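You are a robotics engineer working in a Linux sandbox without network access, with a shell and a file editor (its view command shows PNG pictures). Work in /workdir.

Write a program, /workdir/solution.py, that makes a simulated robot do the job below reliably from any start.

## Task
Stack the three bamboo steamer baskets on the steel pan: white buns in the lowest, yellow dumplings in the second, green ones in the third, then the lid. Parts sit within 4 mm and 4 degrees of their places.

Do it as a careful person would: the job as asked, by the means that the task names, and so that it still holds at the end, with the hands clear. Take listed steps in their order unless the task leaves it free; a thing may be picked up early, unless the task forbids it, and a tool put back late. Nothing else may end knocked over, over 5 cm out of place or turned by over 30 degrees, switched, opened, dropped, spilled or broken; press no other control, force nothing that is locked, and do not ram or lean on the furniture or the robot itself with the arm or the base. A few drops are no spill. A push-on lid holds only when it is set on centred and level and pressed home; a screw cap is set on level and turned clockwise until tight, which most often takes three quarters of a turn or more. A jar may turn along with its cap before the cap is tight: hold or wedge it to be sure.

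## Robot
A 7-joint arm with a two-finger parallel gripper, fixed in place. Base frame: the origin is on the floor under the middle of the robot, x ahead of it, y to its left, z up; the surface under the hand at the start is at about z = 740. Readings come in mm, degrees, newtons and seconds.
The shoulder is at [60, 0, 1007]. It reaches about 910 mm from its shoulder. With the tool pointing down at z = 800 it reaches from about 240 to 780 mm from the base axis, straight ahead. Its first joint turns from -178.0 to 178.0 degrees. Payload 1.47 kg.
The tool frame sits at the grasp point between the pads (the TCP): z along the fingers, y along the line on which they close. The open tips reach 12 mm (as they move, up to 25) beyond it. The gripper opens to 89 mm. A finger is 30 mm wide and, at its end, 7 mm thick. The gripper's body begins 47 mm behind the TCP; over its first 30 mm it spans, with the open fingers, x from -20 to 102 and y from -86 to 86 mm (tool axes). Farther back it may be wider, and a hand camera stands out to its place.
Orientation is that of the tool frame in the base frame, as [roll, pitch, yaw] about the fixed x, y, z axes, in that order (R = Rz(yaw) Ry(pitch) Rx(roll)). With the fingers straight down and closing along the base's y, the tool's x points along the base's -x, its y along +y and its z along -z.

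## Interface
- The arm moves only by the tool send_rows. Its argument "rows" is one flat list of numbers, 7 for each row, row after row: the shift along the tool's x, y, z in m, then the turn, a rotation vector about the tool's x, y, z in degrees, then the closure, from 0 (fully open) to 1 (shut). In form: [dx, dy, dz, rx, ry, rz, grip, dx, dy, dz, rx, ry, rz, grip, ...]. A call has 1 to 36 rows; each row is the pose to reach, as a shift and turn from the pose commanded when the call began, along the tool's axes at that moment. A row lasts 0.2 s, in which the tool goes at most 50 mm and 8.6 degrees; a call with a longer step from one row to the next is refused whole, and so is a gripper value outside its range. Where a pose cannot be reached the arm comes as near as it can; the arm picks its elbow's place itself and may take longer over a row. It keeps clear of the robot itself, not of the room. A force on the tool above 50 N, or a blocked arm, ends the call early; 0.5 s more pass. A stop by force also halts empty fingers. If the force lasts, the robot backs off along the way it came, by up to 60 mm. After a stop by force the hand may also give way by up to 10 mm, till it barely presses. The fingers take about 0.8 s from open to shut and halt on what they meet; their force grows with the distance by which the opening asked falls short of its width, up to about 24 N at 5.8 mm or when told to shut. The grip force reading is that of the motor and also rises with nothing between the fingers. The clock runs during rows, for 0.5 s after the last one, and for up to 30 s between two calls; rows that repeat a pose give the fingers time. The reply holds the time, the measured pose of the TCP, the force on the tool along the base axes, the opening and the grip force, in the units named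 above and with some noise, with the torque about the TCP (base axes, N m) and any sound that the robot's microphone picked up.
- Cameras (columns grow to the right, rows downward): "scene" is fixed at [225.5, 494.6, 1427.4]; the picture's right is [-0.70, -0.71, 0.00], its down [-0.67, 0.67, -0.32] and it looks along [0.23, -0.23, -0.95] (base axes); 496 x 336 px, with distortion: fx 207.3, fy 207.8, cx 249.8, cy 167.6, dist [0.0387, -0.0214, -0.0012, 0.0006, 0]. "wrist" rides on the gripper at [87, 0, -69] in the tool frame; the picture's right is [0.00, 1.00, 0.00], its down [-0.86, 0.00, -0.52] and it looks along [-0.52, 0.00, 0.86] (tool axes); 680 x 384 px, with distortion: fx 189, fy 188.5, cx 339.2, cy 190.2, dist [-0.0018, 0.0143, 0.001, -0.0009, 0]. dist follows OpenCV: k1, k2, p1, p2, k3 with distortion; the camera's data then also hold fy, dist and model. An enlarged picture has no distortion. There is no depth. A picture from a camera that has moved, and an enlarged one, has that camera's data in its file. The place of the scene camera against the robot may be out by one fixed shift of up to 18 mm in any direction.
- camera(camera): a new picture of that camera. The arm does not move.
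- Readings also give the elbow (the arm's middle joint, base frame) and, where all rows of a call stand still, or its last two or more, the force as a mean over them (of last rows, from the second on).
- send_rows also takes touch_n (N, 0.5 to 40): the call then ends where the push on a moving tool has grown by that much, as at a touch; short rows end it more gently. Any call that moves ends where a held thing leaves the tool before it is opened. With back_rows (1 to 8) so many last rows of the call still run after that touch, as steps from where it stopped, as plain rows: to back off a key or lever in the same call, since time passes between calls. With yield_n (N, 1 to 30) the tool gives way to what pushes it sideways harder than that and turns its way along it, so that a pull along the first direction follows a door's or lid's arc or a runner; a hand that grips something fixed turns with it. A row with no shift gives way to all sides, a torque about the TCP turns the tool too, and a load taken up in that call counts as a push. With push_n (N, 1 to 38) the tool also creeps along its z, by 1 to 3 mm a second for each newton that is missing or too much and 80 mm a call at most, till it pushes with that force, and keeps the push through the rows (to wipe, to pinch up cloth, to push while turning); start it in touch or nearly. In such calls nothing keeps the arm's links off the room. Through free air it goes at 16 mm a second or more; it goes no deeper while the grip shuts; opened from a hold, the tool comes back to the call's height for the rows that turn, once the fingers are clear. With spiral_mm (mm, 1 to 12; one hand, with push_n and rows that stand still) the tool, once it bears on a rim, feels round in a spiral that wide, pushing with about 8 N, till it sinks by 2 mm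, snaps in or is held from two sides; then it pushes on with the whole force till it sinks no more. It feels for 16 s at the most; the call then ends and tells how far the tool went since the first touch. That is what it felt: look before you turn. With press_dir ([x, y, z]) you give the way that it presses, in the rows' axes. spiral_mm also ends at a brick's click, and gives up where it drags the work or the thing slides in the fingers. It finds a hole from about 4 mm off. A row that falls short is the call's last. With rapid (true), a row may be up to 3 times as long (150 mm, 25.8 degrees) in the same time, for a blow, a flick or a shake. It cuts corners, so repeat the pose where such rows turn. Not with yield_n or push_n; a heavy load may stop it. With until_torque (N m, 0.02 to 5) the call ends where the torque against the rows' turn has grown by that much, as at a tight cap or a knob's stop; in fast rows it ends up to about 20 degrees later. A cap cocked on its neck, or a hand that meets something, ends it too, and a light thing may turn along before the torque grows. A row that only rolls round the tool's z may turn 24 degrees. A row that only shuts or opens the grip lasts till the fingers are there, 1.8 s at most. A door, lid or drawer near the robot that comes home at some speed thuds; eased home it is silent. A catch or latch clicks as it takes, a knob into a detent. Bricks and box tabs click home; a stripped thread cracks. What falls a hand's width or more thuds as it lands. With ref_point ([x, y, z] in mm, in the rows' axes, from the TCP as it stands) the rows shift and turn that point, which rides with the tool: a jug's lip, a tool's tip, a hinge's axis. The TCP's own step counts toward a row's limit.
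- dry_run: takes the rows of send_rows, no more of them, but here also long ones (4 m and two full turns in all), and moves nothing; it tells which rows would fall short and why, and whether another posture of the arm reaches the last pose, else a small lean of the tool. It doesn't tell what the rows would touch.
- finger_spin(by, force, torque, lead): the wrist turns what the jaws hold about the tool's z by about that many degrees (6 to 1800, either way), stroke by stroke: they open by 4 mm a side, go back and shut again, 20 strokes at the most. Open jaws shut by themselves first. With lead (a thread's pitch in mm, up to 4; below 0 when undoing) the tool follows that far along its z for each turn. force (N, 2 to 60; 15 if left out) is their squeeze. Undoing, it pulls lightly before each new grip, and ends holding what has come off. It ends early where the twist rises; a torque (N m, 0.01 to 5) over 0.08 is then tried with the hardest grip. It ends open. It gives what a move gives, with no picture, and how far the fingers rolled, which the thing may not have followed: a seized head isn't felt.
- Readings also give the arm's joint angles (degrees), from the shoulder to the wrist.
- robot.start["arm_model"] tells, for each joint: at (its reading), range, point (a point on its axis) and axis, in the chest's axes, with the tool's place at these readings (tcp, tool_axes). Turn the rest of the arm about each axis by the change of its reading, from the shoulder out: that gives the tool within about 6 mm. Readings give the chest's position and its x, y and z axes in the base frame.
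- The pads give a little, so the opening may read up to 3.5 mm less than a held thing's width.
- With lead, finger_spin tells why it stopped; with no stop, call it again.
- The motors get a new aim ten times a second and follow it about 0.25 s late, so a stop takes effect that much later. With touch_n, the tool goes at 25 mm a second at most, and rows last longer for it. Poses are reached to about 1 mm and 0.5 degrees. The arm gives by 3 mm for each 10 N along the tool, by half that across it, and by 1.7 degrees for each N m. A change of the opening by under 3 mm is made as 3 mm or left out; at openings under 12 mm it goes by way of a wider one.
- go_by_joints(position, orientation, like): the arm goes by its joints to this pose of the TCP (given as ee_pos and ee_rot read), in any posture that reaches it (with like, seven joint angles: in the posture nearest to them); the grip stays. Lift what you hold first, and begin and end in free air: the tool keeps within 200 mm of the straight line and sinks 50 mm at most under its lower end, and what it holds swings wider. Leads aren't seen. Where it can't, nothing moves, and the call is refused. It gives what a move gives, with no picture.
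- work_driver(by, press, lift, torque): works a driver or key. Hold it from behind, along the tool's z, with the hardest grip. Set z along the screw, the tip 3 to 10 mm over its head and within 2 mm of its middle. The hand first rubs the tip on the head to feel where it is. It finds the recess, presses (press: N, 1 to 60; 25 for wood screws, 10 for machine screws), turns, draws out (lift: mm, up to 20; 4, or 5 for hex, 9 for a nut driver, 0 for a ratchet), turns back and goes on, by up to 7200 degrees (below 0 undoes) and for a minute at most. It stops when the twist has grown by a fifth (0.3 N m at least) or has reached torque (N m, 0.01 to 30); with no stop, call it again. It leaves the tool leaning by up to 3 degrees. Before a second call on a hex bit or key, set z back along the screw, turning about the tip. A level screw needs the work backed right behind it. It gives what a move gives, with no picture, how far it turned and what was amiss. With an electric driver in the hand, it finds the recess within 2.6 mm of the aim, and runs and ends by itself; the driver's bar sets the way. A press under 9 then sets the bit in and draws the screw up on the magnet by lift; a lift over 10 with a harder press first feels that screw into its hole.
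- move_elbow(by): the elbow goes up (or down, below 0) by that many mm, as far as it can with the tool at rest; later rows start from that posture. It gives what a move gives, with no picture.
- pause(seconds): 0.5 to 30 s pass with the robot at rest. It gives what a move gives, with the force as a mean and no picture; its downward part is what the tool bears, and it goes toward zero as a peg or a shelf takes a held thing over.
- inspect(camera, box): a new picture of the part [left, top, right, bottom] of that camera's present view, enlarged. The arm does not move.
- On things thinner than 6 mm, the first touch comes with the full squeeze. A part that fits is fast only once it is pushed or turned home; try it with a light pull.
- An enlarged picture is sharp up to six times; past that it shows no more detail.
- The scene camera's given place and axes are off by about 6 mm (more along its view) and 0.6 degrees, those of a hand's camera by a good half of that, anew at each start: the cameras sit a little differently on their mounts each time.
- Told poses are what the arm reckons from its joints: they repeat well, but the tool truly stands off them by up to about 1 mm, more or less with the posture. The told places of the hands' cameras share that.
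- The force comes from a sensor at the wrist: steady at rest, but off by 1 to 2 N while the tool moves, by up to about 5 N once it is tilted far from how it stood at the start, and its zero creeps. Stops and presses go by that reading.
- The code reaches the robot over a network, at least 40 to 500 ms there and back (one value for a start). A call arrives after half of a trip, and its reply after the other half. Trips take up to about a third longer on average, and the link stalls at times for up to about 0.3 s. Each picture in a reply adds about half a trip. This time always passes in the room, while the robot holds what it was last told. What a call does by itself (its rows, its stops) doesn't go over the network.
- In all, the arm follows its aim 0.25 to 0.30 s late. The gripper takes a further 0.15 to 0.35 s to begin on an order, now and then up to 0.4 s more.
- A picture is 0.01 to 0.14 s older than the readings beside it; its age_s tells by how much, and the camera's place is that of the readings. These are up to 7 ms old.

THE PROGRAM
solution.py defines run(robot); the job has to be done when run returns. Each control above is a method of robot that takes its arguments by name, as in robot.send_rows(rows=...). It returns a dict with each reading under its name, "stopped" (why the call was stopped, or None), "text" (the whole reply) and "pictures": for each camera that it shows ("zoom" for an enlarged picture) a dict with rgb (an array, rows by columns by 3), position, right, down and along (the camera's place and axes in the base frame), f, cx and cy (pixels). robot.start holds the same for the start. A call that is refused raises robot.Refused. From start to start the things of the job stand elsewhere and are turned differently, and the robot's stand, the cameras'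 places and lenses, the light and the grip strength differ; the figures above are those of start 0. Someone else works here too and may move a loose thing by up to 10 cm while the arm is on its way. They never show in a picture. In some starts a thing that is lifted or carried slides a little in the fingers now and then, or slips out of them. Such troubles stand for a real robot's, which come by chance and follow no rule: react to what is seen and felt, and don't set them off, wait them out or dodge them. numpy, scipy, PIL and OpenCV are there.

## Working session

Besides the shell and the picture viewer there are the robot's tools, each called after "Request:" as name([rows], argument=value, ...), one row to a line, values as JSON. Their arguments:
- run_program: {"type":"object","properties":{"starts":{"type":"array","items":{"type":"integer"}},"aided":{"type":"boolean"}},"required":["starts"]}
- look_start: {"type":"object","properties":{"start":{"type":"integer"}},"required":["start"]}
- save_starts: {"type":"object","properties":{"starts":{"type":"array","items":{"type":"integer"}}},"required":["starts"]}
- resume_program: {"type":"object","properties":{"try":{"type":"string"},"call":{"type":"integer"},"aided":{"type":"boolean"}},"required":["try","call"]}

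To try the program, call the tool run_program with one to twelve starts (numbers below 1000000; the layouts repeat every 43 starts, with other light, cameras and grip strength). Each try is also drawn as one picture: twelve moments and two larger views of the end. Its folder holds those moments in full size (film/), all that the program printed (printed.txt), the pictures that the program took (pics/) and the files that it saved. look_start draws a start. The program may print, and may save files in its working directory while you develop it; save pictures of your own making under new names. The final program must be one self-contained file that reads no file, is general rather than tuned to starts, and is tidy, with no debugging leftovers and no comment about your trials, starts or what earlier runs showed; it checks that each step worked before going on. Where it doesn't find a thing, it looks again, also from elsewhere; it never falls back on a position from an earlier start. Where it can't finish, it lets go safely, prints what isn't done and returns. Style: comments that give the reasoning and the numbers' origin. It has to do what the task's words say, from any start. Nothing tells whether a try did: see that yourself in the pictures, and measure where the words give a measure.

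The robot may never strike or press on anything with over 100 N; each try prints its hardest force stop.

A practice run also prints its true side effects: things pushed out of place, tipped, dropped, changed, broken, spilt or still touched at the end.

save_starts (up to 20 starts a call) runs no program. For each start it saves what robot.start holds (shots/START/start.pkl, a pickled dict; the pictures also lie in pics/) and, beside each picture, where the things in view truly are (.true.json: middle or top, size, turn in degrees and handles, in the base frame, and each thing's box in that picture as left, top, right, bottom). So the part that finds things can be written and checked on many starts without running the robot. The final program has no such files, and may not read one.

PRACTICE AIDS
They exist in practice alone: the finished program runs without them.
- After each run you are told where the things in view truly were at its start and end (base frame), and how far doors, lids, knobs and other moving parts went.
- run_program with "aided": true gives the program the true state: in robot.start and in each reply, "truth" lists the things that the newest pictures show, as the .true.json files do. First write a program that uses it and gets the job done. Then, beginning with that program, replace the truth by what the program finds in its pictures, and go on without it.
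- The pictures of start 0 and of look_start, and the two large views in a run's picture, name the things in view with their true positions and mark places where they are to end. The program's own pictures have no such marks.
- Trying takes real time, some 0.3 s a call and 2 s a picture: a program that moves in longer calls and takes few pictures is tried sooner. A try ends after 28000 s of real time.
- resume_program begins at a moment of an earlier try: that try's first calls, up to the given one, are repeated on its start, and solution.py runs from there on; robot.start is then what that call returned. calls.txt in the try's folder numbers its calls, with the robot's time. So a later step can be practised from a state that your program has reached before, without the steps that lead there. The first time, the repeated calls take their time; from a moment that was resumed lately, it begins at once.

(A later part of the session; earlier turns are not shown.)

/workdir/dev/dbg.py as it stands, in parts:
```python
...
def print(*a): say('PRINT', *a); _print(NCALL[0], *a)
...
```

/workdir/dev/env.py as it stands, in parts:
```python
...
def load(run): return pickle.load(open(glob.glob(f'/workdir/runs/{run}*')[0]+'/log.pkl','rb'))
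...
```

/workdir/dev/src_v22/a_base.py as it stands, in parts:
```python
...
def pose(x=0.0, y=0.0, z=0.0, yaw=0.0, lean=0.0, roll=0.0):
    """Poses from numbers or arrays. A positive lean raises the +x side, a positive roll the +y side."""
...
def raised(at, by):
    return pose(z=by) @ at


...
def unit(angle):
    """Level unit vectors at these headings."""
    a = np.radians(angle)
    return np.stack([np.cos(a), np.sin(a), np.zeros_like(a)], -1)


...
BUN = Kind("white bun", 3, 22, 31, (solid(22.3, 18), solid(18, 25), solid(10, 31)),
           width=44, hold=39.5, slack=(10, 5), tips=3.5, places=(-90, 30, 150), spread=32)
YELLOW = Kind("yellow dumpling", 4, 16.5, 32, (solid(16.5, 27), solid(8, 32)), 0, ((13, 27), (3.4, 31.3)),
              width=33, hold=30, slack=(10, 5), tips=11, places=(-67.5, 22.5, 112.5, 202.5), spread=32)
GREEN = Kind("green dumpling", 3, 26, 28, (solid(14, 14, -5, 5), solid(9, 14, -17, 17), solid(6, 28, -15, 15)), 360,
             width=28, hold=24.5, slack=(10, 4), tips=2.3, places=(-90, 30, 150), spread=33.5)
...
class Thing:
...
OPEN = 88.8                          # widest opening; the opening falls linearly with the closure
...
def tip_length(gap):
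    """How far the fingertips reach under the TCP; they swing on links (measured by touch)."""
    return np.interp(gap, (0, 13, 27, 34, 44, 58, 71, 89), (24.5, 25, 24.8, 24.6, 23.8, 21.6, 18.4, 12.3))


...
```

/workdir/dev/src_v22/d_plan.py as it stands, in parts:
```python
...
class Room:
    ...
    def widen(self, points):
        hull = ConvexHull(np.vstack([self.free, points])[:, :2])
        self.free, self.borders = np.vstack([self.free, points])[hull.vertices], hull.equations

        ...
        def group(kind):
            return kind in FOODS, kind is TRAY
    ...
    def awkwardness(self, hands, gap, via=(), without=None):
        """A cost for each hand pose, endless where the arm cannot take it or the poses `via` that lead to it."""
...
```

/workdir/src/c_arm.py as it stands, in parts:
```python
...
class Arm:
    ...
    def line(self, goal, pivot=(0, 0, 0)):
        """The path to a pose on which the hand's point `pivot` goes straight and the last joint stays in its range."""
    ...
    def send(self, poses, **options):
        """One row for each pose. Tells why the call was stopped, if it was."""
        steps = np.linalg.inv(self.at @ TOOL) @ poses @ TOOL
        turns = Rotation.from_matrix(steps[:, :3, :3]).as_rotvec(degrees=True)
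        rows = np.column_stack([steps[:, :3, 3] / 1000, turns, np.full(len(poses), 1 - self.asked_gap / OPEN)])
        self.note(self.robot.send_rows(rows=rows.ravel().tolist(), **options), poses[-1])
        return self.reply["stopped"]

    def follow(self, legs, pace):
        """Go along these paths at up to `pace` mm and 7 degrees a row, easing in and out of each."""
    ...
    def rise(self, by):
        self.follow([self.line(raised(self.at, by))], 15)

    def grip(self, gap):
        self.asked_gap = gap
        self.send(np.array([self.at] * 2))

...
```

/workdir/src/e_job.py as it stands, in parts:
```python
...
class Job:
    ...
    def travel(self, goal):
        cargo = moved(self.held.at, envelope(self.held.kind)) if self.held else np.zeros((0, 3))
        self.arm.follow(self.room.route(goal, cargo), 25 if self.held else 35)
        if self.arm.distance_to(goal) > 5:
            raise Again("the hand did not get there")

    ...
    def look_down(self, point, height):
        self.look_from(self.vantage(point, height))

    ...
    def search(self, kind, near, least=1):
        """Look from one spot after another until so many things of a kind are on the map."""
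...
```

Request:
run_program(starts=[1,4,5,9], aided=true)

```text
start 1: the program ran to its end; ended at 884 s after 561 calls; force stops 0; side effects: none; picture: runs/024_start1/film.png
truly, at the start (base frame, mm): steel steamer pan middle [489.0, 525.0, 767.0], turned -7.0 degrees; bamboo basket middle [468.0, 276.0, 768.0], turned -43.0 degrees; pork bun middle [284.0, 731.0, 759.0], turned -57.0 degrees; pork bun middle [368.0, 640.0, 759.0], turned -45.0 degrees; pork bun middle [294.0, 656.0, 759.0], turned -33.0 degrees; bamboo basket middle [615.0, 394.0, 768.0], turned -41.0 degrees; open dumpling middle [225.0, 676.0, 760.0], turned -57.0 degrees; open dumpling middle [309.0, 585.0, 760.0], turned -45.0 degrees; open dumpling middle [176.0, 634.0, 760.0], turned -33.0 degrees; open dumpling middle [240.0, 606.0, 760.0], turned -21.0 degrees; bamboo basket middle [659.0, 221.0, 768.0], turned 5.0 degrees; crescent dumpling middle [248.0, 539.0, 758.0], turned -57.0 degrees; crescent dumpling middle [138.0, 573.0, 758.0], turned -45.0 degrees; crescent dumpling middle [193.0, 507.0, 758.0], turned -33.0 degrees; woven steamer lid middle [355.0, 396.0, 766.0], turned 141.0 degrees; blue dim sum tray middle [249.0, 614.0, 746.0], turned -47.0 degrees
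truly, at the end (base frame, mm): steel steamer pan middle [489.0, 525.0, 767.0], turned -7.0 degrees; bamboo basket middle [468.0, 276.0, 768.0], turned -43.0 degrees; pork bun middle [284.0, 731.0, 759.0], turned -57.0 degrees; pork bun middle [368.0, 639.0, 759.0], turned -45.0 degrees; pork bun middle [294.0, 656.0, 759.0], turned -33.0 degrees; bamboo basket middle [615.0, 394.0, 768.0], turned -41.0 degrees; open dumpling middle [225.0, 676.0, 760.0], turned -57.0 degrees; open dumpling middle [309.0, 585.0, 760.0], turned -45.0 degrees; open dumpling middle [176.0, 634.0, 760.0], turned -33.0 degrees; open dumpling middle [240.0, 606.0, 760.0], turned -21.0 degrees; bamboo basket middle [659.0, 221.0, 768.0], turned 5.0 degrees; crescent dumpling middle [257.0, 544.0, 758.0], turned -53.0 degrees; crescent dumpling middle [151.0, 580.0, 758.0], turned -41.0 degrees; crescent dumpling middle [194.0, 509.0, 758.0], turned -28.0 degrees; woven steamer lid middle [355.0, 396.0, 766.0], turned 141.0 degrees; blue dim sum tray middle [249.0, 614.0, 746.0], turned -47.0 degrees
sag 0.46 [356.9 525.5 826.3  60.6  -0.2   0.1]
crescent dumpling [248.0, 539.0, 758.0] 24.5
crescent dumpling [138.0, 573.0, 758.0] 25.3
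crescent dumpling [193.0, 507.0, 758.0] 26.0

start 4: the program ran to its end; ended at 984 s after 571 calls; force stops 0; side effects: ds jiao0 broken; picture: runs/024_start4/film.png
truly, at the start (base frame, mm): steel steamer pan middle [454.0, 489.0, 767.0], turned -7.0 degrees; bamboo basket middle [442.0, 237.0, 768.0], turned -41.0 degrees; pork bun middle [294.0, 728.0, 759.0], turned -63.0 degrees; pork bun middle [368.0, 629.0, 759.0], turned -51.0 degrees; pork bun middle [296.0, 653.0, 759.0], turned -39.0 degrees; bamboo basket middle [596.0, 357.0, 768.0], turned -23.0 degrees; open dumpling middle [229.0, 681.0, 760.0], turned -63.0 degrees; open dumpling middle [303.0, 581.0, 760.0], turned -51.0 degrees; open dumpling middle [176.0, 643.0, 760.0], turned -39.0 degrees; open dumpling middle [237.0, 609.0, 760.0], turned -27.0 degrees; bamboo basket middle [689.0, 177.0, 768.0], turned 64.0 degrees; crescent dumpling middle [238.0, 541.0, 758.0], turned -63.0 degrees; crescent dumpling middle [132.0, 587.0, 758.0], turned -51.0 degrees; crescent dumpling middle [180.0, 516.0, 758.0], turned -39.0 degrees; woven steamer lid middle [310.0, 367.0, 766.0], turned 139.0 degrees; blue dim sum tray middle [246.0, 616.0, 746.0], turned -53.0 degrees
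truly, at the end (base frame, mm): steel steamer pan middle [454.0, 489.0, 767.0], turned -7.0 degrees; bamboo basket middle [442.0, 237.0, 768.0], turned -41.0 degrees; pork bun middle [294.0, 728.0, 759.0], turned -63.0 degrees; pork bun middle [368.0, 629.0, 759.0], turned -51.0 degrees; pork bun middle [296.0, 653.0, 759.0], turned -39.0 degrees; bamboo basket middle [596.0, 357.0, 768.0], turned -23.0 degrees; open dumpling middle [229.0, 681.0, 760.0], turned -63.0 degrees; open dumpling middle [303.0, 581.0, 760.0], turned -51.0 degrees; open dumpling middle [176.0, 643.0, 760.0], turned -39.0 degrees; open dumpling middle [237.0, 609.0, 760.0], turned -27.0 degrees; bamboo basket middle [689.0, 177.0, 768.0], turned 64.0 degrees; crescent dumpling middle [246.0, 548.0, 758.0], turned -40.0 degrees; crescent dumpling middle [137.0, 590.0, 758.0], turned -36.0 degrees; crescent dumpling middle [182.0, 519.0, 758.0], turned -35.0 degrees; woven steamer lid middle [310.0, 367.0, 766.0], turned 139.0 degrees; blue dim sum tray middle [246.0, 616.0, 746.0], turned -53.0 degrees
sag -0.14 [318.6 479.1 826.3  61.6   0.1  -0.1]
crescent dumpling [238.0, 541.0, 758.0] 24.5
crescent dumpling [132.0, 587.0, 758.0] 25.3
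crescent dumpling [180.0, 516.0, 758.0] 26.0

start 5: the program ran to its end; ended at 708 s after 562 calls; force stops 0; side effects: none; picture: runs/024_start5/film.png
truly, at the start (base frame, mm): steel steamer pan middle [419.0, 383.0, 767.0], turned -7.0 degrees; bamboo basket middle [422.0, 139.0, 768.0], turned -45.0 degrees; pork bun middle [216.0, 635.0, 759.0], turned -53.0 degrees; pork bun middle [307.0, 551.0, 759.0], turned -41.0 degrees; pork bun middle [232.0, 562.0, 759.0], turned -29.0 degrees; bamboo basket middle [556.0, 252.0, 768.0], turned -20.0 degrees; open dumpling middle [162.0, 576.0, 760.0], turned -53.0 degrees; open dumpling middle [253.0, 492.0, 760.0], turned -41.0 degrees; open dumpling middle [116.0, 530.0, 760.0], turned -29.0 degrees; open dumpling middle [182.0, 507.0, 760.0], turned -17.0 degrees; bamboo basket middle [625.0, 29.0, 768.0], turned 135.0 degrees; crescent dumpling middle [196.0, 441.0, 758.0], turned -53.0 degrees; crescent dumpling middle [83.0, 466.0, 758.0], turned -41.0 degrees; crescent dumpling middle [143.0, 405.0, 758.0], turned -29.0 degrees; woven steamer lid middle [259.0, 292.0, 766.0], turned 136.0 degrees; red gift box right inner wall middle [-11.0, 626.0, 741.0], turned to 0.0 degrees (shut 90.0, open 0.0)
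truly, at the end (base frame, mm): steel steamer pan middle [419.0, 383.0, 767.0], turned -7.0 degrees; bamboo basket middle [422.0, 139.0, 768.0], turned -45.0 degrees; pork bun middle [216.0, 635.0, 759.0], turned -53.0 degrees; pork bun middle [307.0, 551.0, 759.0], turned -41.0 degrees; pork bun middle [232.0, 561.0, 759.0], turned -29.0 degrees; bamboo basket middle [556.0, 252.0, 768.0], turned -20.0 degrees; open dumpling middle [162.0, 576.0, 760.0], turned -53.0 degrees; open dumpling middle [253.0, 492.0, 760.0], turned -41.0 degrees; open dumpling middle [116.0, 530.0, 760.0], turned -29.0 degrees; open dumpling middle [182.0, 507.0, 760.0], turned -17.0 degrees; bamboo basket middle [625.0, 29.0, 768.0], turned 135.0 degrees; crescent dumpling middle [209.0, 448.0, 758.0], turned -49.0 degrees; crescent dumpling middle [90.0, 478.0, 758.0], turned -37.0 degrees; crescent dumpling middle [148.0, 414.0, 758.0], turned -25.0 degrees; woven steamer lid middle [259.0, 292.0, 766.0], turned 136.0 degrees; blue dim sum tray middle [190.0, 516.0, 746.0], turned -43.0 degrees
truly, parts that move: red gift box right inner wall turns from 90 (shut) to 0 (open) degrees: 0 at the start, 0 to 0 on the way, 0 at the end
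sag 0.36 [275.6 398.1 827.1  61.5  -0.    0.2]
crescent dumpling [196.0, 441.0, 758.0] 24.5
crescent dumpling [83.0, 466.0, 758.0] 25.3
crescent dumpling [143.0, 405.0, 758.0] 26.0

start 9: the program ran to its end; ended at 783 s after 572 calls; force stops 0; side effects: ds jiao1 broken; picture: runs/024_start9/film.png
truly, at the start (base frame, mm): steel steamer pan middle [419.0, 454.0, 767.0], turned -7.0 degrees; bamboo basket middle [425.0, 188.0, 768.0], turned -47.0 degrees; pork bun middle [243.0, 661.0, 759.0], turned -70.0 degrees; pork bun middle [305.0, 553.0, 759.0], turned -58.0 degrees; pork bun middle [237.0, 585.0, 759.0], turned -46.0 degrees; bamboo basket middle [563.0, 312.0, 768.0], turned -10.0 degrees; open dumpling middle [174.0, 621.0, 760.0], turned -70.0 degrees; open dumpling middle [236.0, 513.0, 760.0], turned -58.0 degrees; open dumpling middle [116.0, 590.0, 760.0], turned -46.0 degrees; open dumpling middle [173.0, 549.0, 760.0], turned -34.0 degrees; bamboo basket middle [644.0, 112.0, 768.0], turned 51.0 degrees; crescent dumpling middle [166.0, 481.0, 758.0], turned -70.0 degrees; crescent dumpling middle [66.0, 539.0, 758.0], turned -58.0 degrees; crescent dumpling middle [105.0, 463.0, 758.0], turned -46.0 degrees; woven steamer lid middle [289.0, 324.0, 766.0], turned 142.0 degrees; dim sum leaflet middle [598.0, 632.0, 873.0], turned -47.0 degrees
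truly, at the end (base frame, mm): steel steamer pan middle [419.0, 454.0, 767.0], turned -7.0 degrees; bamboo basket middle [425.0, 188.0, 768.0], turned -47.0 degrees; pork bun middle [243.0, 660.0, 759.0], turned -70.0 degrees; pork bun middle [305.0, 553.0, 759.0], turned -58.0 degrees; pork bun middle [236.0, 585.0, 759.0], turned -46.0 degrees; bamboo basket middle [563.0, 312.0, 768.0], turned -10.0 degrees; open dumpling middle [173.0, 621.0, 760.0], turned -70.0 degrees; open dumpling middle [235.0, 513.0, 760.0], turned -58.0 degrees; open dumpling middle [116.0, 590.0, 760.0], turned -46.0 degrees; open dumpling middle [172.0, 548.0, 760.0], turned -34.0 degrees; bamboo basket middle [644.0, 112.0, 768.0], turned 51.0 degrees; crescent dumpling middle [171.0, 482.0, 758.0], turned -64.0 degrees; crescent dumpling middle [67.0, 540.0, 758.0], turned -58.0 degrees; crescent dumpling middle [106.0, 464.0, 758.0], turned -25.0 degrees; woven steamer lid middle [289.0, 324.0, 766.0], turned 142.0 degrees; blue dim sum tray middle [183.0, 554.0, 746.0], turned -60.0 degrees
sag 0.46 [270.7 438.9 826.4  64.4   0.1  -0.2]
crescent dumpling [166.0, 481.0, 758.0] 24.5
crescent dumpling [66.0, 539.0, 758.0] 25.3
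crescent dumpling [105.0, 463.0, 758.0] 26.0
```

```bash
cd /workdir; for s in 4 9 1 5; do echo == $s; python3 - <<E
import re
rows=[l.strip() for l in open('runs/024_start$s/trace.txt') if l.strip()]
import numpy as np
for h in ('24.5','25.3','26.0'):
    R=[l for l in rows if l.startswith(h)]
    F=[float(re.findall(r'([\d.]+)/([\d.]+)',l)[-1][1]) for l in R]; G=[float(re.findall(r'([\d.]+)/([\d.]+)',l)[-1][0]) for l in R]
    print(h,len(R),'F',np.percentile(F,(0,25,50,75,100)),'gap',np.percentile(G,(0,50,100)))
    for l in R:
        v=re.findall(r'([\d.]+)/([\d.]+)',l); z=float(re.search(r'up \[(.*)\]',l).group(1).split()[2])
        if '!' in l or 'STOP' in l or len(v)>3 or z<5 or any(abs(float(g)-float(h))>1.5 or float(f)>4 for g,f in v): print('    ',l)
E
done
```

```text
== 4
24.5 20 F [0.  0.1 0.1 0.3 2.2] gap [24.5 24.8 25.6]
     24.5 22.7/18.6 !24.5/0.1 24.5/0.5 24.5/0.9 | up [1. 0. 6.] tilt 0 turn 0
     24.5 24.8/0.2 24.8/0.1 24.5/0.1 | up [0. 0. 0.] tilt 0 turn 1
     24.5 24.8/0.5 24.8/0.1 24.8/0.3 | up [0. 0. 3.] tilt 3 turn 1
     24.5 24.8/0.2 24.8/0.3 24.8/0.1 | up [0. 0. 0.] tilt 0 turn 1
     24.5 24.8/0.3 24.8/0.1 24.8/0.2 | up [0. 0. 0.] tilt 0 turn 1
     24.5 24.8/0.6 24.8/0.2 24.8/0.1 | up [0. 1. 0.] tilt 1 turn 1
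     24.5 24.8/0.0 24.8/0.1 24.8/0.1 | up [0. 0. 0.] tilt 0 turn 1
     24.5 24.8/0.6 24.8/0.2 24.8/0.0 | up [1. 0. 0.] tilt 0 turn 1
     24.5 24.8/0.1 24.8/0.0 24.8/0.1 | up [0. 0. 0.] tilt 0 turn 1
     24.5 24.8/0.4 24.8/0.1 24.8/0.1 | up [0. 0. 0.] tilt 0 turn 1
     24.5 24.8/0.1 24.8/0.0 24.8/0.1 | up [1. 0. 0.] tilt 0 turn 1
     24.5 24.8/0.1 24.8/0.0 24.8/0.1 | up [0. 1. 0.] tilt 0 turn 1
     24.5 24.8/0.0 24.8/0.2 24.8/0.1 | up [0. 0. 0.] tilt 0 turn 0
     24.5 24.8/0.1 24.8/0.1 24.8/0.1 | up [0. 0. 0.] tilt 0 turn 0
     24.5 24.8/0.1 24.8/0.0 24.8/0.1 | up [0. 0. 0.] tilt 0 turn 1
     24.5 24.8/0.0 24.8/0.1 24.8/0.1 | up [0. 0. 0.] tilt 0 turn 0
25.3 20 F [0.  0.  0.1 0.3 2. ] gap [25.2 25.6 26.3]
     25.3 !28.8/0.1 26.3/1.2 26.3/0.7 | up [0. 1. 6.] tilt 0 turn 0
     25.3 25.9/1.8 !25.2/0.1 25.2/0.4 25.2/0.6 | up [1. 0. 6.] tilt 0 turn 0
     25.3 25.6/0.2 25.6/0.1 25.6/0.0 | up [0. 0. 0.] tilt 0 turn 0
     25.3 25.6/0.4 25.6/0.4 25.6/0.3 | up [1. 0. 3.] tilt 1 turn 0
     25.3 25.6/0.1 25.6/0.0 25.6/0.0 | up [0. 0. 0.] tilt 0 turn 1
     25.3 25.6/0.1 25.6/0.1 25.6/0.1 | up [0. 0. 0.] tilt 0 turn 1
     25.3 25.6/0.3 25.6/0.4 25.6/0.1 | up [1. 0. 0.] tilt 0 turn 1
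     25.3 25.6/0.2 25.6/0.3 25.6/0.1 | up [0. 1. 0.] tilt 0 turn 1
     25.3 25.6/0.1 25.6/0.0 25.6/0.1 | up [1. 0. 0.] tilt 0 turn 1
     25.3 25.6/0.0 25.6/0.2 25.6/0.0 | up [0. 0. 0.] tilt 0 turn 1
     25.3 25.6/0.0 25.6/0.1 25.6/0.0 | up [0. 1. 0.] tilt 0 turn 1
     25.3 25.6/0.0 25.6/0.1 25.6/0.0 | up [0. 0. 0.] tilt 0 turn 1
     25.3 25.6/0.0 25.6/0.1 25.6/0.1 | up [0. 0. 0.] tilt 0 turn 0
     25.3 25.6/0.2 25.6/0.1 25.6/0.0 | up [0. 0. 0.] tilt 0 turn 0
26.0 20 F [0.  0.  0.  0.1 1.1] gap [25.6 25.6 26.3]
     26.0 !25.6/0.1 25.6/0.1 25.6/0.1 | up [0. 0. 0.] tilt 0 turn 1
     26.0 25.6/0.0 25.6/0.0 25.6/0.2 | up [0. 1. 0.] tilt 0 turn 0
     26.0 25.6/0.0 25.6/0.0 25.6/0.0 | up [0. 0. 0.] tilt 0 turn -1
     26.0 25.6/0.0 25.6/0.2 25.6/0.0 | up [0. 0. 0.] tilt 0 turn 0
     26.0 25.6/0.1 25.6/0.1 25.6/0.0 | up [1. 0. 0.] tilt 0 turn 0
     26.0 25.6/0.1 25.6/0.0 25.6/0.0 | up [0. 0. 0.] tilt 0 turn 0
     26.0 25.6/0.0 25.6/0.0 25.6/0.1 | up [0. 1. 0.] tilt 0 turn 0
     26.0 25.6/0.1 25.6/0.1 25.6/0.0 | up [0. 0. 0.] tilt 0 turn 0
     26.0 25.6/0.0 25.6/0.0 25.6/0.1 | up [1. 0. 0.] tilt 0 turn 0
     26.0 25.6/0.2 25.6/0.1 25.6/0.0 | up [1. 1. 0.] tilt 0 turn 0
     26.0 25.6/0.1 25.6/0.0 25.6/0.0 | up [0. 1. 0.] tilt 0 turn 0
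     26.0 25.6/0.1 25.6/0.1 25.6/0.1 | up [0. 0. 0.] tilt 0 turn 0
     26.0 25.6/0.1 25.6/0.1 25.6/0.1 | up [0. 0. 0.] tilt 0 turn 0
     26.0 25.6/0.1 25.6/0.0 25.6/0.0 | up [0. 0. 0.] tilt 0 turn 0
     26.0 25.6/0.0 25.6/0.1 25.6/0.0 | up [0. 0. 0.] tilt 0 turn 0
     26.0 25.6/0.0 25.6/0.0 25.6/0.1 | up [0. 0. 0.] tilt 0 turn 0
     26.0 25.6/0.0 25.6/0.0 25.6/0.0 | up [0. 0. 0.] tilt 0 turn 0
     26.0 25.6/0.2 25.6/0.1 25.6/0.0 | up [0. 0. 0.] tilt 0 turn 0
== 9
24.5 20 F [1.4  1.9  2.35 2.75 3.6 ] gap [24.  24.8 25.2]
25.3 20 F [0.  0.  0.  0.1 0.2] gap [25.2 25.2 25.7]
     25.3 !35.2/0.0 !25.7/0.0 25.7/0.1 25.7/0.1 | up [0. 0. 0.] tilt 0 turn 0
     25.3 25.7/0.0 25.7/0.0 25.7/0.0 | up [0. 0. 0.] tilt 0 turn 0
     25.3 25.7/0.1 25.7/0.1 25.7/0.0 | up [0. 0. 0.] tilt 0 turn 0
     25.3 25.7/0.0 25.7/0.1 25.7/0.0 | up [0. 0. 0.] tilt 0 turn 0
     25.3 25.7/0.1 25.7/0.2 25.7/0.1 | up [0. 0. 0.] tilt 0 turn 0
     25.3 25.7/0.1 25.7/0.1 25.7/0.2 | up [0. 0. 0.] tilt 0 turn 1
     25.3 25.7/0.0 25.7/0.1 25.7/0.2 | up [0. 0. 0.] tilt 0 turn 0
     25.3 25.2/0.0 25.2/0.1 25.7/0.1 | up [0. 1. 0.] tilt 0 turn 0
     25.3 25.2/0.1 25.2/0.2 25.2/0.0 | up [0. 0. 0.] tilt 0 turn 0
     25.3 25.2/0.1 25.2/0.1 25.2/0.0 | up [0. 0. 0.] tilt 0 turn 0
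     25.3 25.2/0.0 25.2/0.0 25.2/0.0 | up [0. 0. 0.] tilt 0 turn 0
     25.3 25.2/0.1 25.2/0.1 25.2/0.1 | up [0. 0. 0.] tilt 0 turn 0
     25.3 25.2/0.0 25.2/0.0 25.2/0.0 | up [1. 0. 0.] tilt 0 turn 0
     25.3 25.2/0.1 25.2/0.1 25.2/0.1 | up [0. 0. 0.] tilt 0 turn 0
     25.3 25.2/0.1 25.2/0.1 25.2/0.0 | up [0. 0. 0.] tilt 0 turn 0
     25.3 25.2/0.1 25.2/0.0 25.2/0.1 | up [0. 0. 0.] tilt 0 turn 0
     25.3 25.2/0.1 25.2/0.1 25.2/0.1 | up [0. 0. 0.] tilt 0 turn 0
     25.3 25.2/0.1 25.2/0.1 25.2/0.0 | up [0. 0. 0.] tilt 0 turn 0
     25.3 25.2/0.0 25.2/0.0 25.2/0.0 | up [0. 0. 0.] tilt 0 turn 0
     25.3 25.2/0.0 25.2/0.1 25.2/0.0 | up [0. 0. 0.] tilt 0 turn 0
26.0 20 F [0.    0.075 0.1   0.325 0.7  ] gap [26.  26.4 26.4]
     26.0 !26.0/0.1 26.0/0.5 26.0/0.5 | up [0. 0. 7.] tilt 0 turn 0
     26.0 26.4/0.4 26.4/0.1 26.4/0.7 | up [ 0. -1.  4.] tilt 1 turn 1
     26.0 26.4/0.3 26.4/0.1 26.4/0.1 | up [0. 0. 0.] tilt 0 turn 1
     26.0 26.4/0.1 26.4/0.0 26.4/0.3 | up [0. 0. 4.] tilt 0 turn 1
     26.0 26.4/0.1 26.4/0.0 26.4/0.4 | up [-1.  0.  4.] tilt 1 turn 1
     26.0 26.4/0.0 26.4/0.0 26.4/0.1 | up [0. 0. 0.] tilt 0 turn 1
     26.0 26.4/0.1 26.4/0.1 26.4/0.1 | up [0. 0. 0.] tilt 0 turn 0
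     26.0 26.4/0.0 26.4/0.0 26.4/0.0 | up [0. 0. 0.] tilt 0 turn 1
     26.0 26.4/0.0 26.4/0.0 26.4/0.2 | up [0. 0. 0.] tilt 0 turn 1
     26.0 26.4/0.4 26.4/0.1 26.4/0.1 | up [0. 0. 0.] tilt 0 turn 1
     26.0 26.4/0.2 26.4/0.2 26.4/0.2 | up [0. 0. 4.] tilt 1 turn 0
     26.0 26.4/0.3 26.4/0.2 26.4/0.4 | up [0. 0. 4.] tilt 1 turn 0
     26.0 26.4/0.1 26.4/0.0 26.4/0.1 | up [0. 0. 0.] tilt 0 turn 0
     26.0 26.4/0.0 26.4/0.1 26.4/0.1 | up [0. 0. 0.] tilt 0 turn 0
     26.0 26.4/0.1 26.4/0.2 26.4/0.4 | up [0. 0. 4.] tilt 1 turn 1
     26.0 26.4/0.8 26.4/0.1 26.4/0.2 | up [0. 0. 4.] tilt 1 turn 1
     26.0 26.4/0.0 26.4/0.1 26.4/0.0 | up [0. 0. 0.] tilt 0 turn 1
== 1
24.5 20 F [0.    0.2   0.6   1.775 2.7  ] gap [24.3 24.9 25.2]
     24.5 !24.3/0.0 24.3/0.1 24.3/0.1 | up [0. 0. 6.] tilt 0 turn 1
25.3 20 F [0.7   1.375 1.6   1.9   2.4  ] gap [25.2 25.2 26.1]
26.0 20 F [0.  0.  0.1 0.1 0.2] gap [26.1 26.1 26.1]
     26.0 !26.1/0.1 26.1/0.1 26.1/0.1 | up [0. 1. 0.] tilt 0 turn 0
     26.0 26.1/0.0 26.1/0.1 26.1/0.0 | up [0. 0. 0.] tilt 0 turn 0
     26.0 26.1/0.1 26.1/0.1 26.1/0.1 | up [0. 0. 0.] tilt 0 turn 1
     26.0 26.1/0.0 26.1/0.0 26.1/0.0 | up [0. 0. 0.] tilt 0 turn 0
     26.0 26.1/0.2 26.1/0.1 26.1/0.1 | up [0. 0. 0.] tilt 0 turn 0
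     26.0 26.1/0.0 26.1/0.1 26.1/0.2 | up [0. 0. 0.] tilt 0 turn 0
     26.0 26.1/0.2 26.1/0.1 26.1/0.1 | up [0. 0. 0.] tilt 0 turn 0
     26.0 26.1/0.2 26.1/0.1 26.1/0.1 | up [0. 0. 0.] tilt 0 turn 0
     26.0 26.1/0.1 26.1/0.1 26.1/0.0 | up [0. 0. 0.] tilt 0 turn 0
     26.0 26.1/0.1 26.1/0.1 26.1/0.1 | up [0. 0. 0.] tilt 0 turn 1
     26.0 26.1/0.1 26.1/0.0 26.1/0.0 | up [0. 0. 0.] tilt 0 turn 0
     26.0 26.1/0.0 26.1/0.0 26.1/0.1 | up [0. 0. 0.] tilt 0 turn 0
     26.0 26.1/0.1 26.1/0.2 26.1/0.0 | up [0. 0. 0.] tilt 0 turn 0
     26.0 26.1/0.0 26.1/0.0 26.1/0.0 | up [0. 1. 0.] tilt 0 turn 0
     26.0 26.1/0.1 26.1/0.0 26.1/0.0 | up [0. 0. 0.] tilt 0 turn 0
     26.0 26.1/0.1 26.1/0.0 26.1/0.1 | up [0. 0. 0.] tilt 0 turn 0
     26.0 26.1/0.1 26.1/0.0 26.1/0.0 | up [0. 0. 0.] tilt 0 turn 1
     26.0 26.1/0.1 26.1/0.1 26.1/0.1 | up [0. 0. 0.] tilt 0 turn 1
     26.0 26.1/0.0 26.1/0.1 26.1/0.1 | up [0. 0. 0.] tilt 0 turn 0
     26.0 26.1/0.0 26.1/0.0 26.1/0.1 | up [0. 0. 0.] tilt 0 turn 0
== 5
24.5 20 F [1.1 1.4 1.6 2.  2.3] gap [25.2 25.2 25.5]
     24.5 !25.5/1.1 25.5/1.8 25.5/1.4 | up [1. 0. 6.] tilt 0 turn 1
     24.5 !25.5/1.6 25.5/1.8 25.5/1.5 | up [1. 0. 6.] tilt 0 turn 0
25.3 20 F [0.3   1.275 1.4   1.55  2.3  ] gap [25.5 25.5 26.1]
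26.0 20 F [0.  0.  0.1 0.1 0.2] gap [26.1 26.1 26.1]
     26.0 !26.1/0.1 26.1/0.0 26.1/0.1 | up [1. 1. 0.] tilt 0 turn 1
     26.0 26.1/0.1 26.1/0.1 26.1/0.0 | up [0. 0. 0.] tilt 0 turn 0
     26.0 26.1/0.1 26.1/0.1 26.1/0.1 | up [0. 1. 0.] tilt 0 turn 0
     26.0 26.1/0.1 26.1/0.0 26.1/0.1 | up [0. 1. 0.] tilt 0 turn 0
     26.0 26.1/0.0 26.1/0.1 26.1/0.1 | up [0. 1. 0.] tilt 0 turn -1
     26.0 26.1/0.0 26.1/0.1 26.1/0.0 | up [1. 1. 0.] tilt 0 turn 0
     26.0 26.1/0.1 26.1/0.1 26.1/0.0 | up [0. 0. 0.] tilt 0 turn 0
     26.0 26.1/0.1 26.1/0.0 26.1/0.1 | up [0. 1. 0.] tilt 0 turn 0
     26.0 26.1/0.0 26.1/0.0 26.1/0.2 | up [1. 0. 0.] tilt 0 turn 0
     26.0 26.1/0.1 26.1/0.1 26.1/0.0 | up [0. 1. 0.] tilt 0 turn 0
     26.0 26.1/0.1 26.1/0.1 26.1/0.1 | up [0. 0. 0.] tilt 0 turn 0
     26.0 26.1/0.1 26.1/0.0 26.1/0.0 | up [0. 0. 0.] tilt 0 turn 0
     26.0 26.1/0.1 26.1/0.0 26.1/0.1 | up [0. 0. 0.] tilt 0 turn 0
     26.0 26.1/0.1 26.1/0.0 26.1/0.1 | up [1. 1. 0.] tilt 0 turn 0
     26.0 26.1/0.0 26.1/0.1 26.1/0.1 | up [1. 0. 0.] tilt 0 turn 0
     26.0 26.1/0.1 26.1/0.0 26.1/0.0 | up [1. 0. 0.] tilt 0 turn 0
     26.0 26.1/0.0 26.1/0.1 26.1/0.1 | up [0. 1. 0.] tilt 0 turn 0
     26.0 26.1/0.0 26.1/0.2 26.1/0.1 | up [0. 1. 0.] tilt 0 turn 1
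     26.0 26.1/0.1 26.1/0.1 26.1/0.2 | up [1. 1. 0.] tilt 0 turn 0
     26.0 26.1/0.0 26.1/0.0 26.1/0.0 | up [0. 0. 0.] tilt 0 turn 0
```

```bash
cd /workdir && head -30 runs/024_start5/calls.txt; python3 - <<'E'
import re
for s in (1,5,9,4):
    rows=[l.strip() for l in open(f'runs/024_start{s}/trace.txt') if l.strip()]
    print('==',s)
    for h in ('24.5','25.3','26.0'):
        print(h,' '.join(('!' if '!' in l else '')+'%s/%s'%re.findall(r'([\d.]+)/([\d.]+)',l)[1] for l in rows if l.startswith(h)))
    C=[l.split() for l in open(f'runs/024_start{s}/calls.txt') if l[0].isdigit()]
    T=[float(c[1]) for c in C]; cam=[i for i,c in enumerate(C) if c[3]=='camera']
    # durations of the calls between a cycle's last camera and its 'up' camera
    cam=cam[-120:]
    out=[]
    for k in range(60):
        i=cam[2*k]; j=i-1
        n=len(re.findall(r'([\d.]+)/([\d.]+)',rows[k]))
        out.append('%.1f'%(T[i-n]-T[i-n-1]))
    for k in range(3): print('   ',' '.join(out[20*k:20*k+20]))
E
```

```text
1 4.5 s send_rows
2 4.5 s camera
3 5.2 s inspect
4 5.7 s inspect
5 6.3 s inspect
6 6.4 s inspect
7 6.5 s inspect
8 11.1 s send_rows
9 11.2 s camera
10 12.2 s inspect
11 12.8 s inspect
12 16.2 s send_rows
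13 22.8 s send_rows
14 25.1 s send_rows
15 28.3 s send_rows
16 28.3 s camera
17 32.2 s send_rows
18 34.0 s send_rows
19 35.6 s send_rows
20 38.2 s send_rows
21 39.8 s send_rows
22 41.4 s send_rows
23 41.4 s camera
24 43.1 s send_rows
25 44.5 s send_rows
26 44.5 s camera
27 46.0 s send_rows
28 47.6 s send_rows
29 49.0 s send_rows
30 50.6 s send_rows
== 1
24.5 25.2/2.3 24.3/2.6 24.3/2.6 25.2/1.8 24.9/2.3 25.2/1.9 !24.3/0.1 24.3/0.1 24.9/0.5 24.9/0.2 24.9/0.9 24.9/0.3 25.2/0.7 25.2/0.7 24.3/0.9 24.3/0.2 24.3/0.0 24.9/0.3 24.9/0.1 24.9/0.9
25.3 25.5/1.4 25.2/2.4 25.2/1.9 25.5/0.8 25.2/2.0 25.5/1.6 26.1/1.3 25.2/1.7 25.2/2.3 25.5/0.7 25.5/1.7 25.5/1.3 25.2/1.9 25.5/2.2 25.5/1.7 25.2/2.0 25.2/2.0 25.2/1.6 25.2/1.8 25.5/0.9
26.0 !26.1/0.1 26.1/0.1 26.1/0.1 26.1/0.0 26.1/0.1 26.1/0.1 26.1/0.1 26.1/0.1 26.1/0.1 26.1/0.1 26.1/0.0 26.1/0.0 26.1/0.2 26.1/0.0 26.1/0.0 26.1/0.0 26.1/0.0 26.1/0.1 26.1/0.1 26.1/0.0
    1.7 1.7 1.9 1.7 1.8 1.5 2.3 1.6 1.7 1.7 1.7 1.6 1.7 1.8 1.7 1.9 1.6 1.7 1.8 1.7
    1.7 1.7 1.9 1.7 1.7 1.9 1.7 1.9 1.9 1.7 1.9 1.7 1.9 1.9 1.6 1.9 1.9 1.8 2.0 1.8
    2.0 1.7 1.7 1.7 1.7 1.7 1.7 1.6 1.7 1.6 1.6 1.7 1.8 1.5 1.7 1.7 2.0 1.7 1.7 2.0
== 5
24.5 25.5/1.7 25.2/1.7 25.5/1.5 25.2/1.4 25.5/1.5 25.2/1.9 25.5/2.1 25.2/1.5 25.2/1.3 !25.5/1.8 25.2/1.9 !25.5/1.8 25.2/1.9 25.2/2.0 25.5/1.8 25.2/2.3 25.5/1.1 25.2/1.7 25.5/1.9 25.2/1.7
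25.3 25.5/1.4 25.5/1.5 26.1/1.9 25.5/1.2 26.1/1.3 25.5/1.5 26.1/1.3 25.5/1.6 26.1/1.8 25.5/1.2 26.1/1.0 25.5/2.3 26.1/1.1 25.5/1.1 26.1/0.8 25.5/1.0 26.1/0.9 25.5/0.9 26.1/0.9 25.5/1.6
26.0 !26.1/0.0 26.1/0.1 26.1/0.1 26.1/0.0 26.1/0.1 26.1/0.1 26.1/0.1 26.1/0.0 26.1/0.0 26.1/0.1 26.1/0.1 26.1/0.0 26.1/0.0 26.1/0.0 26.1/0.1 26.1/0.0 26.1/0.1 26.1/0.2 26.1/0.1 26.1/0.0
    2.6 1.4 2.1 1.4 2.2 1.4 1.9 1.4 2.0 2.0 1.4 2.3 1.3 2.0 2.2 1.4 1.9 1.4 1.9 1.4
    1.4 1.4 1.6 1.4 1.4 1.4 1.4 1.6 1.4 1.4 1.4 1.4 1.4 1.6 1.4 1.6 1.4 1.6 1.4 1.6
    1.9 1.4 1.4 1.4 1.4 1.4 1.6 1.4 1.4 1.4 1.4 1.2 1.4 1.4 1.4 1.4 1.4 1.4 1.4 1.4
== 9
24.5 25.2/1.7 24.8/2.2 25.7/1.4 24.8/1.8 24.0/3.2 24.5/2.7 24.5/2.1 25.2/1.6 24.5/2.8 24.8/2.7 25.2/1.7 24.5/3.1 24.8/2.3 24.5/2.5 24.5/3.0 24.8/2.6 24.5/2.4 25.2/2.0 24.5/2.6 25.2/2.0
25.3 !25.7/0.0 25.7/0.0 25.7/0.1 25.7/0.1 25.7/0.2 25.7/0.1 25.7/0.1 25.2/0.1 25.2/0.2 25.2/0.1 25.2/0.0 25.2/0.1 25.2/0.0 25.2/0.1 25.2/0.1 25.2/0.0 25.2/0.1 25.2/0.1 25.2/0.0 25.2/0.1
26.0 !26.0/0.5 26.4/0.6 26.4/0.1 26.4/0.1 26.4/0.1 26.4/0.0 26.4/0.0 26.4/0.0 26.4/0.1 26.4/0.0 26.4/0.0 26.4/0.1 26.4/0.2 26.4/0.2 26.4/0.0 26.4/0.1 26.4/0.1 26.4/0.2 26.4/0.1 26.4/0.1
    1.5 1.5 1.5 1.5 1.6 1.7 1.5 1.5 1.7 1.8 1.6 1.3 1.7 1.5 1.7 1.8 1.5 1.3 1.8 1.5
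    2.0 1.5 1.5 1.5 1.5 1.5 1.8 1.6 1.5 1.5 1.5 1.8 1.5 1.5 1.5 1.5 1.5 1.5 1.5 1.5
    2.0 1.6 1.5 1.6 1.6 1.5 1.6 1.6 1.5 1.5 1.5 1.6 1.5 1.6 1.5 1.5 1.5 1.7 1.5 1.3
== 4
24.5 25.6/2.0 25.2/1.4 !24.5/0.1 24.8/0.6 24.8/0.2 24.8/0.1 24.8/0.1 24.8/0.3 24.8/0.1 24.8/0.2 24.8/0.1 24.8/0.2 24.8/0.0 24.8/0.1 24.8/0.0 24.8/0.0 24.8/0.2 24.8/0.1 24.8/0.0 24.8/0.1
25.3 25.2/1.8 !26.3/1.2 25.6/1.1 !25.2/0.1 25.6/0.5 25.6/0.4 25.6/0.3 25.6/0.0 25.6/0.1 25.6/0.4 25.6/0.0 25.6/0.1 25.6/0.4 25.6/0.3 25.6/0.0 25.6/0.2 25.6/0.1 25.6/0.1 25.6/0.1 25.6/0.1
26.0 26.3/1.5 26.3/0.7 !25.6/0.1 25.6/0.0 25.6/0.0 25.6/0.2 25.6/0.1 25.6/0.0 25.6/0.0 25.6/0.1 25.6/0.0 25.6/0.1 25.6/0.0 25.6/0.1 25.6/0.1 25.6/0.0 25.6/0.1 25.6/0.0 25.6/0.0 25.6/0.1
    1.8 1.9 2.6 1.9 1.8 2.1 1.8 1.8 1.8 1.8 1.9 2.0 1.8 1.9 1.9 1.9 1.8 1.7 2.0 1.9
    1.9 2.5 2.0 1.9 1.8 1.9 1.9 1.8 1.6 1.8 1.6 1.9 1.8 1.6 2.0 1.8 1.9 1.8 1.8 1.9
    1.8 1.8 2.5 1.8 1.8 1.8 1.9 1.8 1.8 1.8 1.8 1.9 2.0 1.9 2.1 1.8 1.9 1.8 1.9 1.9
```

```bash
cd /workdir && cat > dev/e11.py <<'E'

def run(robot):
    job=Job(robot); arm=job.arm; out=[]
    np.set_printoptions(precision=1, suppress=True, linewidth=200)
    job.room.widen(np.array([200,520,740]) + 200 * unit(np.arange(0, 360, 30)))
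    job.look_down(np.array([190,510,740.]),320); T=robot.camera(camera='wrist')['truth']
    r=robot.dry_run(rows=[0,0,0,0,0,0,0]); print('dry',[k for k in r]); cheap='finger_gap' in r
    K={'cres':GREEN,'open':YELLOW,'bun':BUN}
    things=[Thing(k,pose(*t['centre'][:2],744,t['yaw'] if k is GREEN else 0)) for t in T for n,k in K.items() if n in t['name']]
    job.room.loose=things
    for kind,holds in ((GREEN,(26,26,24.5)),(YELLOW,(31,30)),(BUN,(39.5,))):
      for thing,hold in zip([t for t in things if t.kind is kind],holds):
        hands=thing.at@pose(z=kind.tips+tip_length(hold),yaw=np.array([0,180]) if kind is GREEN else np.arange(0,360,15))
        wide=kind.width+18; hand=hands[job.room.awkwardness(hands,wide,without=thing).argmin()]; arm.asked_gap=wide
        job.travel(raised(hand,45))
        for k in range(3):
            arm.follow([arm.line(hand)],8)
            t0=arm.reply['time_s']; arm.asked_gap=hold; arm.send(np.array([raised(arm.at,.6)])); line=[kind.name,hold]
            r=arm.reply
            while True:
                line.append('%.2f:%s%.1f/%.1f'%(r['time_s']-t0,'!'*bool(r.get('stopped')),r['finger_gap'],r['grasp_force']))
                if r['time_s']-t0>(2.4 if any(abs(float(x.split(':')[1].strip('!').split('/')[0])-hold)>1.3 for x in line[-6:] if ':' in str(x)) else 1.5): break
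                r=robot.dry_run(rows=[0,0,0,0,0,0,1-hold/OPEN]) if cheap else robot.inspect(camera='wrist',box=[0,0,20,20])
            out.append(' '.join(map(str,line))); arm.grip(wide)
        arm.rise(50)
    open('trace.txt','w').write('\n'.join(out)+'\n')
E
cat src/a_base.py src/b_vision.py src/c_arm.py src/d_plan.py src/e_job.py dev/e11.py > solution.py
```

```text
(no output)
```

Request:
run_program(starts=[5], aided=true)

```text
start 5: the program crashed; ended at 20 s after 13 calls; force stops 0; side effects: ds jiao0 is still touched; picture: runs/025_start5/film.png
truly, at the start (base frame, mm): steel steamer pan middle [419.0, 383.0, 767.0], turned -7.0 degrees; bamboo basket middle [422.0, 139.0, 768.0], turned -45.0 degrees; pork bun middle [216.0, 635.0, 759.0], turned -53.0 degrees; pork bun middle [307.0, 551.0, 759.0], turned -41.0 degrees; pork bun middle [232.0, 562.0, 759.0], turned -29.0 degrees; bamboo basket middle [556.0, 252.0, 768.0], turned -20.0 degrees; open dumpling middle [162.0, 576.0, 760.0], turned -53.0 degrees; open dumpling middle [253.0, 492.0, 760.0], turned -41.0 degrees; open dumpling middle [116.0, 530.0, 760.0], turned -29.0 degrees; open dumpling middle [182.0, 507.0, 760.0], turned -17.0 degrees; bamboo basket middle [625.0, 29.0, 768.0], turned 135.0 degrees; crescent dumpling middle [196.0, 441.0, 758.0], turned -53.0 degrees; crescent dumpling middle [83.0, 466.0, 758.0], turned -41.0 degrees; crescent dumpling middle [143.0, 405.0, 758.0], turned -29.0 degrees; woven steamer lid middle [259.0, 292.0, 766.0], turned 136.0 degrees; red gift box right inner wall middle [-11.0, 626.0, 741.0], turned to 0.0 degrees (shut 90.0, open 0.0)
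truly, at the end (base frame, mm): steel steamer pan middle [419.0, 383.0, 767.0], turned -7.0 degrees; bamboo basket middle [422.0, 139.0, 768.0], turned -45.0 degrees; pork bun middle [216.0, 635.0, 759.0], turned -53.0 degrees; pork bun middle [307.0, 551.0, 759.0], turned -41.0 degrees; pork bun middle [232.0, 562.0, 759.0], turned -29.0 degrees; bamboo basket middle [556.0, 252.0, 768.0], turned -20.0 degrees; open dumpling middle [162.0, 576.0, 760.0], turned -53.0 degrees; open dumpling middle [253.0, 492.0, 760.0], turned -41.0 degrees; open dumpling middle [116.0, 530.0, 760.0], turned -29.0 degrees; open dumpling middle [182.0, 507.0, 760.0], turned -17.0 degrees; bamboo basket middle [625.0, 29.0, 768.0], turned 135.0 degrees; crescent dumpling middle [196.0, 442.0, 758.0], turned -52.0 degrees; crescent dumpling middle [83.0, 466.0, 758.0], turned -41.0 degrees; crescent dumpling middle [143.0, 405.0, 758.0], turned -29.0 degrees; woven steamer lid middle [259.0, 292.0, 766.0], turned 136.0 degrees; blue dim sum tray middle [190.0, 516.0, 746.0], turned -43.0 degrees
truly, parts that move: red gift box right inner wall turns from 90 (shut) to 0 (open) degrees: 0 at the start, 0 to 0 on the way, 0 at the end
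dry ['stopped', 'text', 'every row is in reach', 'truth', 'pictures']
Traceback (most recent call last):
  File "solution.py", line 1331, in run
    line.append('%.2f:%s%.1f/%.1f'%(r['time_s']-t0,'!'*bool(r.get('stopped')),r['finger_gap'],r['grasp_force']))
                                    ~^^^^^^^^^^
KeyError: 'time_s'
```

```bash
cd /workdir && cat runs/025_start5/trace.txt
```

```text
cat: runs/025_start5/trace.txt: No such file or directory
```

```bash
cd /workdir && sed -i "s/robot.inspect(camera='wrist',box=\[0,0,20,20\])/robot.camera(camera='wrist')/" dev/e11.py && cat src/a_base.py src/b_vision.py src/c_arm.py src/d_plan.py src/e_job.py dev/e11.py > solution.py
```

```text
(no output)
```

Request:
run_program(starts=[5], aided=true)

```text
start 5: the program crashed; ended at 20 s after 13 calls; force stops 0; side effects: ds jiao0 is still touched; picture: runs/026_start5/film.png
truly, at the start (base frame, mm): steel steamer pan middle [419.0, 383.0, 767.0], turned -7.0 degrees; bamboo basket middle [422.0, 139.0, 768.0], turned -45.0 degrees; pork bun middle [216.0, 635.0, 759.0], turned -53.0 degrees; pork bun middle [307.0, 551.0, 759.0], turned -41.0 degrees; pork bun middle [232.0, 562.0, 759.0], turned -29.0 degrees; bamboo basket middle [556.0, 252.0, 768.0], turned -20.0 degrees; open dumpling middle [162.0, 576.0, 760.0], turned -53.0 degrees; open dumpling middle [253.0, 492.0, 760.0], turned -41.0 degrees; open dumpling middle [116.0, 530.0, 760.0], turned -29.0 degrees; open dumpling middle [182.0, 507.0, 760.0], turned -17.0 degrees; bamboo basket middle [625.0, 29.0, 768.0], turned 135.0 degrees; crescent dumpling middle [196.0, 441.0, 758.0], turned -53.0 degrees; crescent dumpling middle [83.0, 466.0, 758.0], turned -41.0 degrees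; crescent dumpling middle [143.0, 405.0, 758.0], turned -29.0 degrees; woven steamer lid middle [259.0, 292.0, 766.0], turned 136.0 degrees; red gift box right inner wall middle [-11.0, 626.0, 741.0], turned to 0.0 degrees (shut 90.0, open 0.0)
truly, at the end (base frame, mm): steel steamer pan middle [419.0, 383.0, 767.0], turned -7.0 degrees; bamboo basket middle [422.0, 139.0, 768.0], turned -45.0 degrees; pork bun middle [216.0, 635.0, 759.0], turned -53.0 degrees; pork bun middle [307.0, 551.0, 759.0], turned -41.0 degrees; pork bun middle [232.0, 562.0, 759.0], turned -29.0 degrees; bamboo basket middle [556.0, 252.0, 768.0], turned -20.0 degrees; open dumpling middle [162.0, 576.0, 760.0], turned -53.0 degrees; open dumpling middle [253.0, 492.0, 760.0], turned -41.0 degrees; open dumpling middle [116.0, 530.0, 760.0], turned -29.0 degrees; open dumpling middle [182.0, 507.0, 760.0], turned -17.0 degrees; bamboo basket middle [625.0, 29.0, 768.0], turned 135.0 degrees; crescent dumpling middle [196.0, 442.0, 758.0], turned -52.0 degrees; crescent dumpling middle [83.0, 466.0, 758.0], turned -41.0 degrees; crescent dumpling middle [143.0, 405.0, 758.0], turned -29.0 degrees; woven steamer lid middle [259.0, 292.0, 766.0], turned 136.0 degrees; blue dim sum tray middle [190.0, 516.0, 746.0], turned -43.0 degrees
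truly, parts that move: red gift box right inner wall turns from 90 (shut) to 0 (open) degrees: 0 at the start, 0 to 0 on the way, 0 at the end
dry ['stopped', 'text', 'every row is in reach', 'truth', 'pictures']
Traceback (most recent call last):
  File "solution.py", line 1331, in run
    line.append('%.2f:%s%.1f/%.1f'%(r['time_s']-t0,'!'*bool(r.get('stopped')),r['finger_gap'],r['grasp_force']))
                                    ~^^^^^^^^^^
KeyError: 'time_s'
```

```bash
cd /workdir && cat runs/026_start5/trace.txt
```

```text
cat: runs/026_start5/trace.txt: No such file or directory
```

```bash
cd /workdir && python3 - <<'E'
import pickle
L=pickle.load(open('runs/022_start5/log.pkl','rb'))
print([k for k in L[0]['pic']], L[0]['pic'].get('age_s'))
E
grep -n "camera(camera" dev/e*.py dev/lib*.py | head -5; cat > solution.py <<'E'
def run(robot):
    r=robot.camera(camera='wrist'); print([k for k in r]); print(r['text'][:600])
    r=robot.pause(seconds=.5); print([k for k in r]); print(r['text'][:900])
    r=robot.move_elbow(by=0); print(r['time_s'])
    r=robot.move_elbow(by=0); print(r['time_s'])
E
```

```text
['position', 'right', 'down', 'along', 'f', 'cx', 'cy', 'fy', 'dist', 'model', 'age_s', 'rgb'] 0.038
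dev/e10.py:11:    job.look_down(point,320); T=robot.camera(camera='wrist')['truth']
dev/e10.py:12:    def near(P): return min([t for t in robot.camera(camera='wrist')['truth'] if 'cres' in t['name']],key=lambda t:np.linalg.norm(np.array(t['centre'])-P))
dev/e11.py:6:    job.look_down(np.array([190,510,740.]),320); T=robot.camera(camera='wrist')['truth']
dev/e11.py:23:                r=robot.dry_run(rows=[0,0,0,0,0,0,1-hold/OPEN]) if cheap else robot.camera(camera='wrist')
dev/e2.py:12:        if g in (0,.5,.7): robot.camera(camera='wrist')
```

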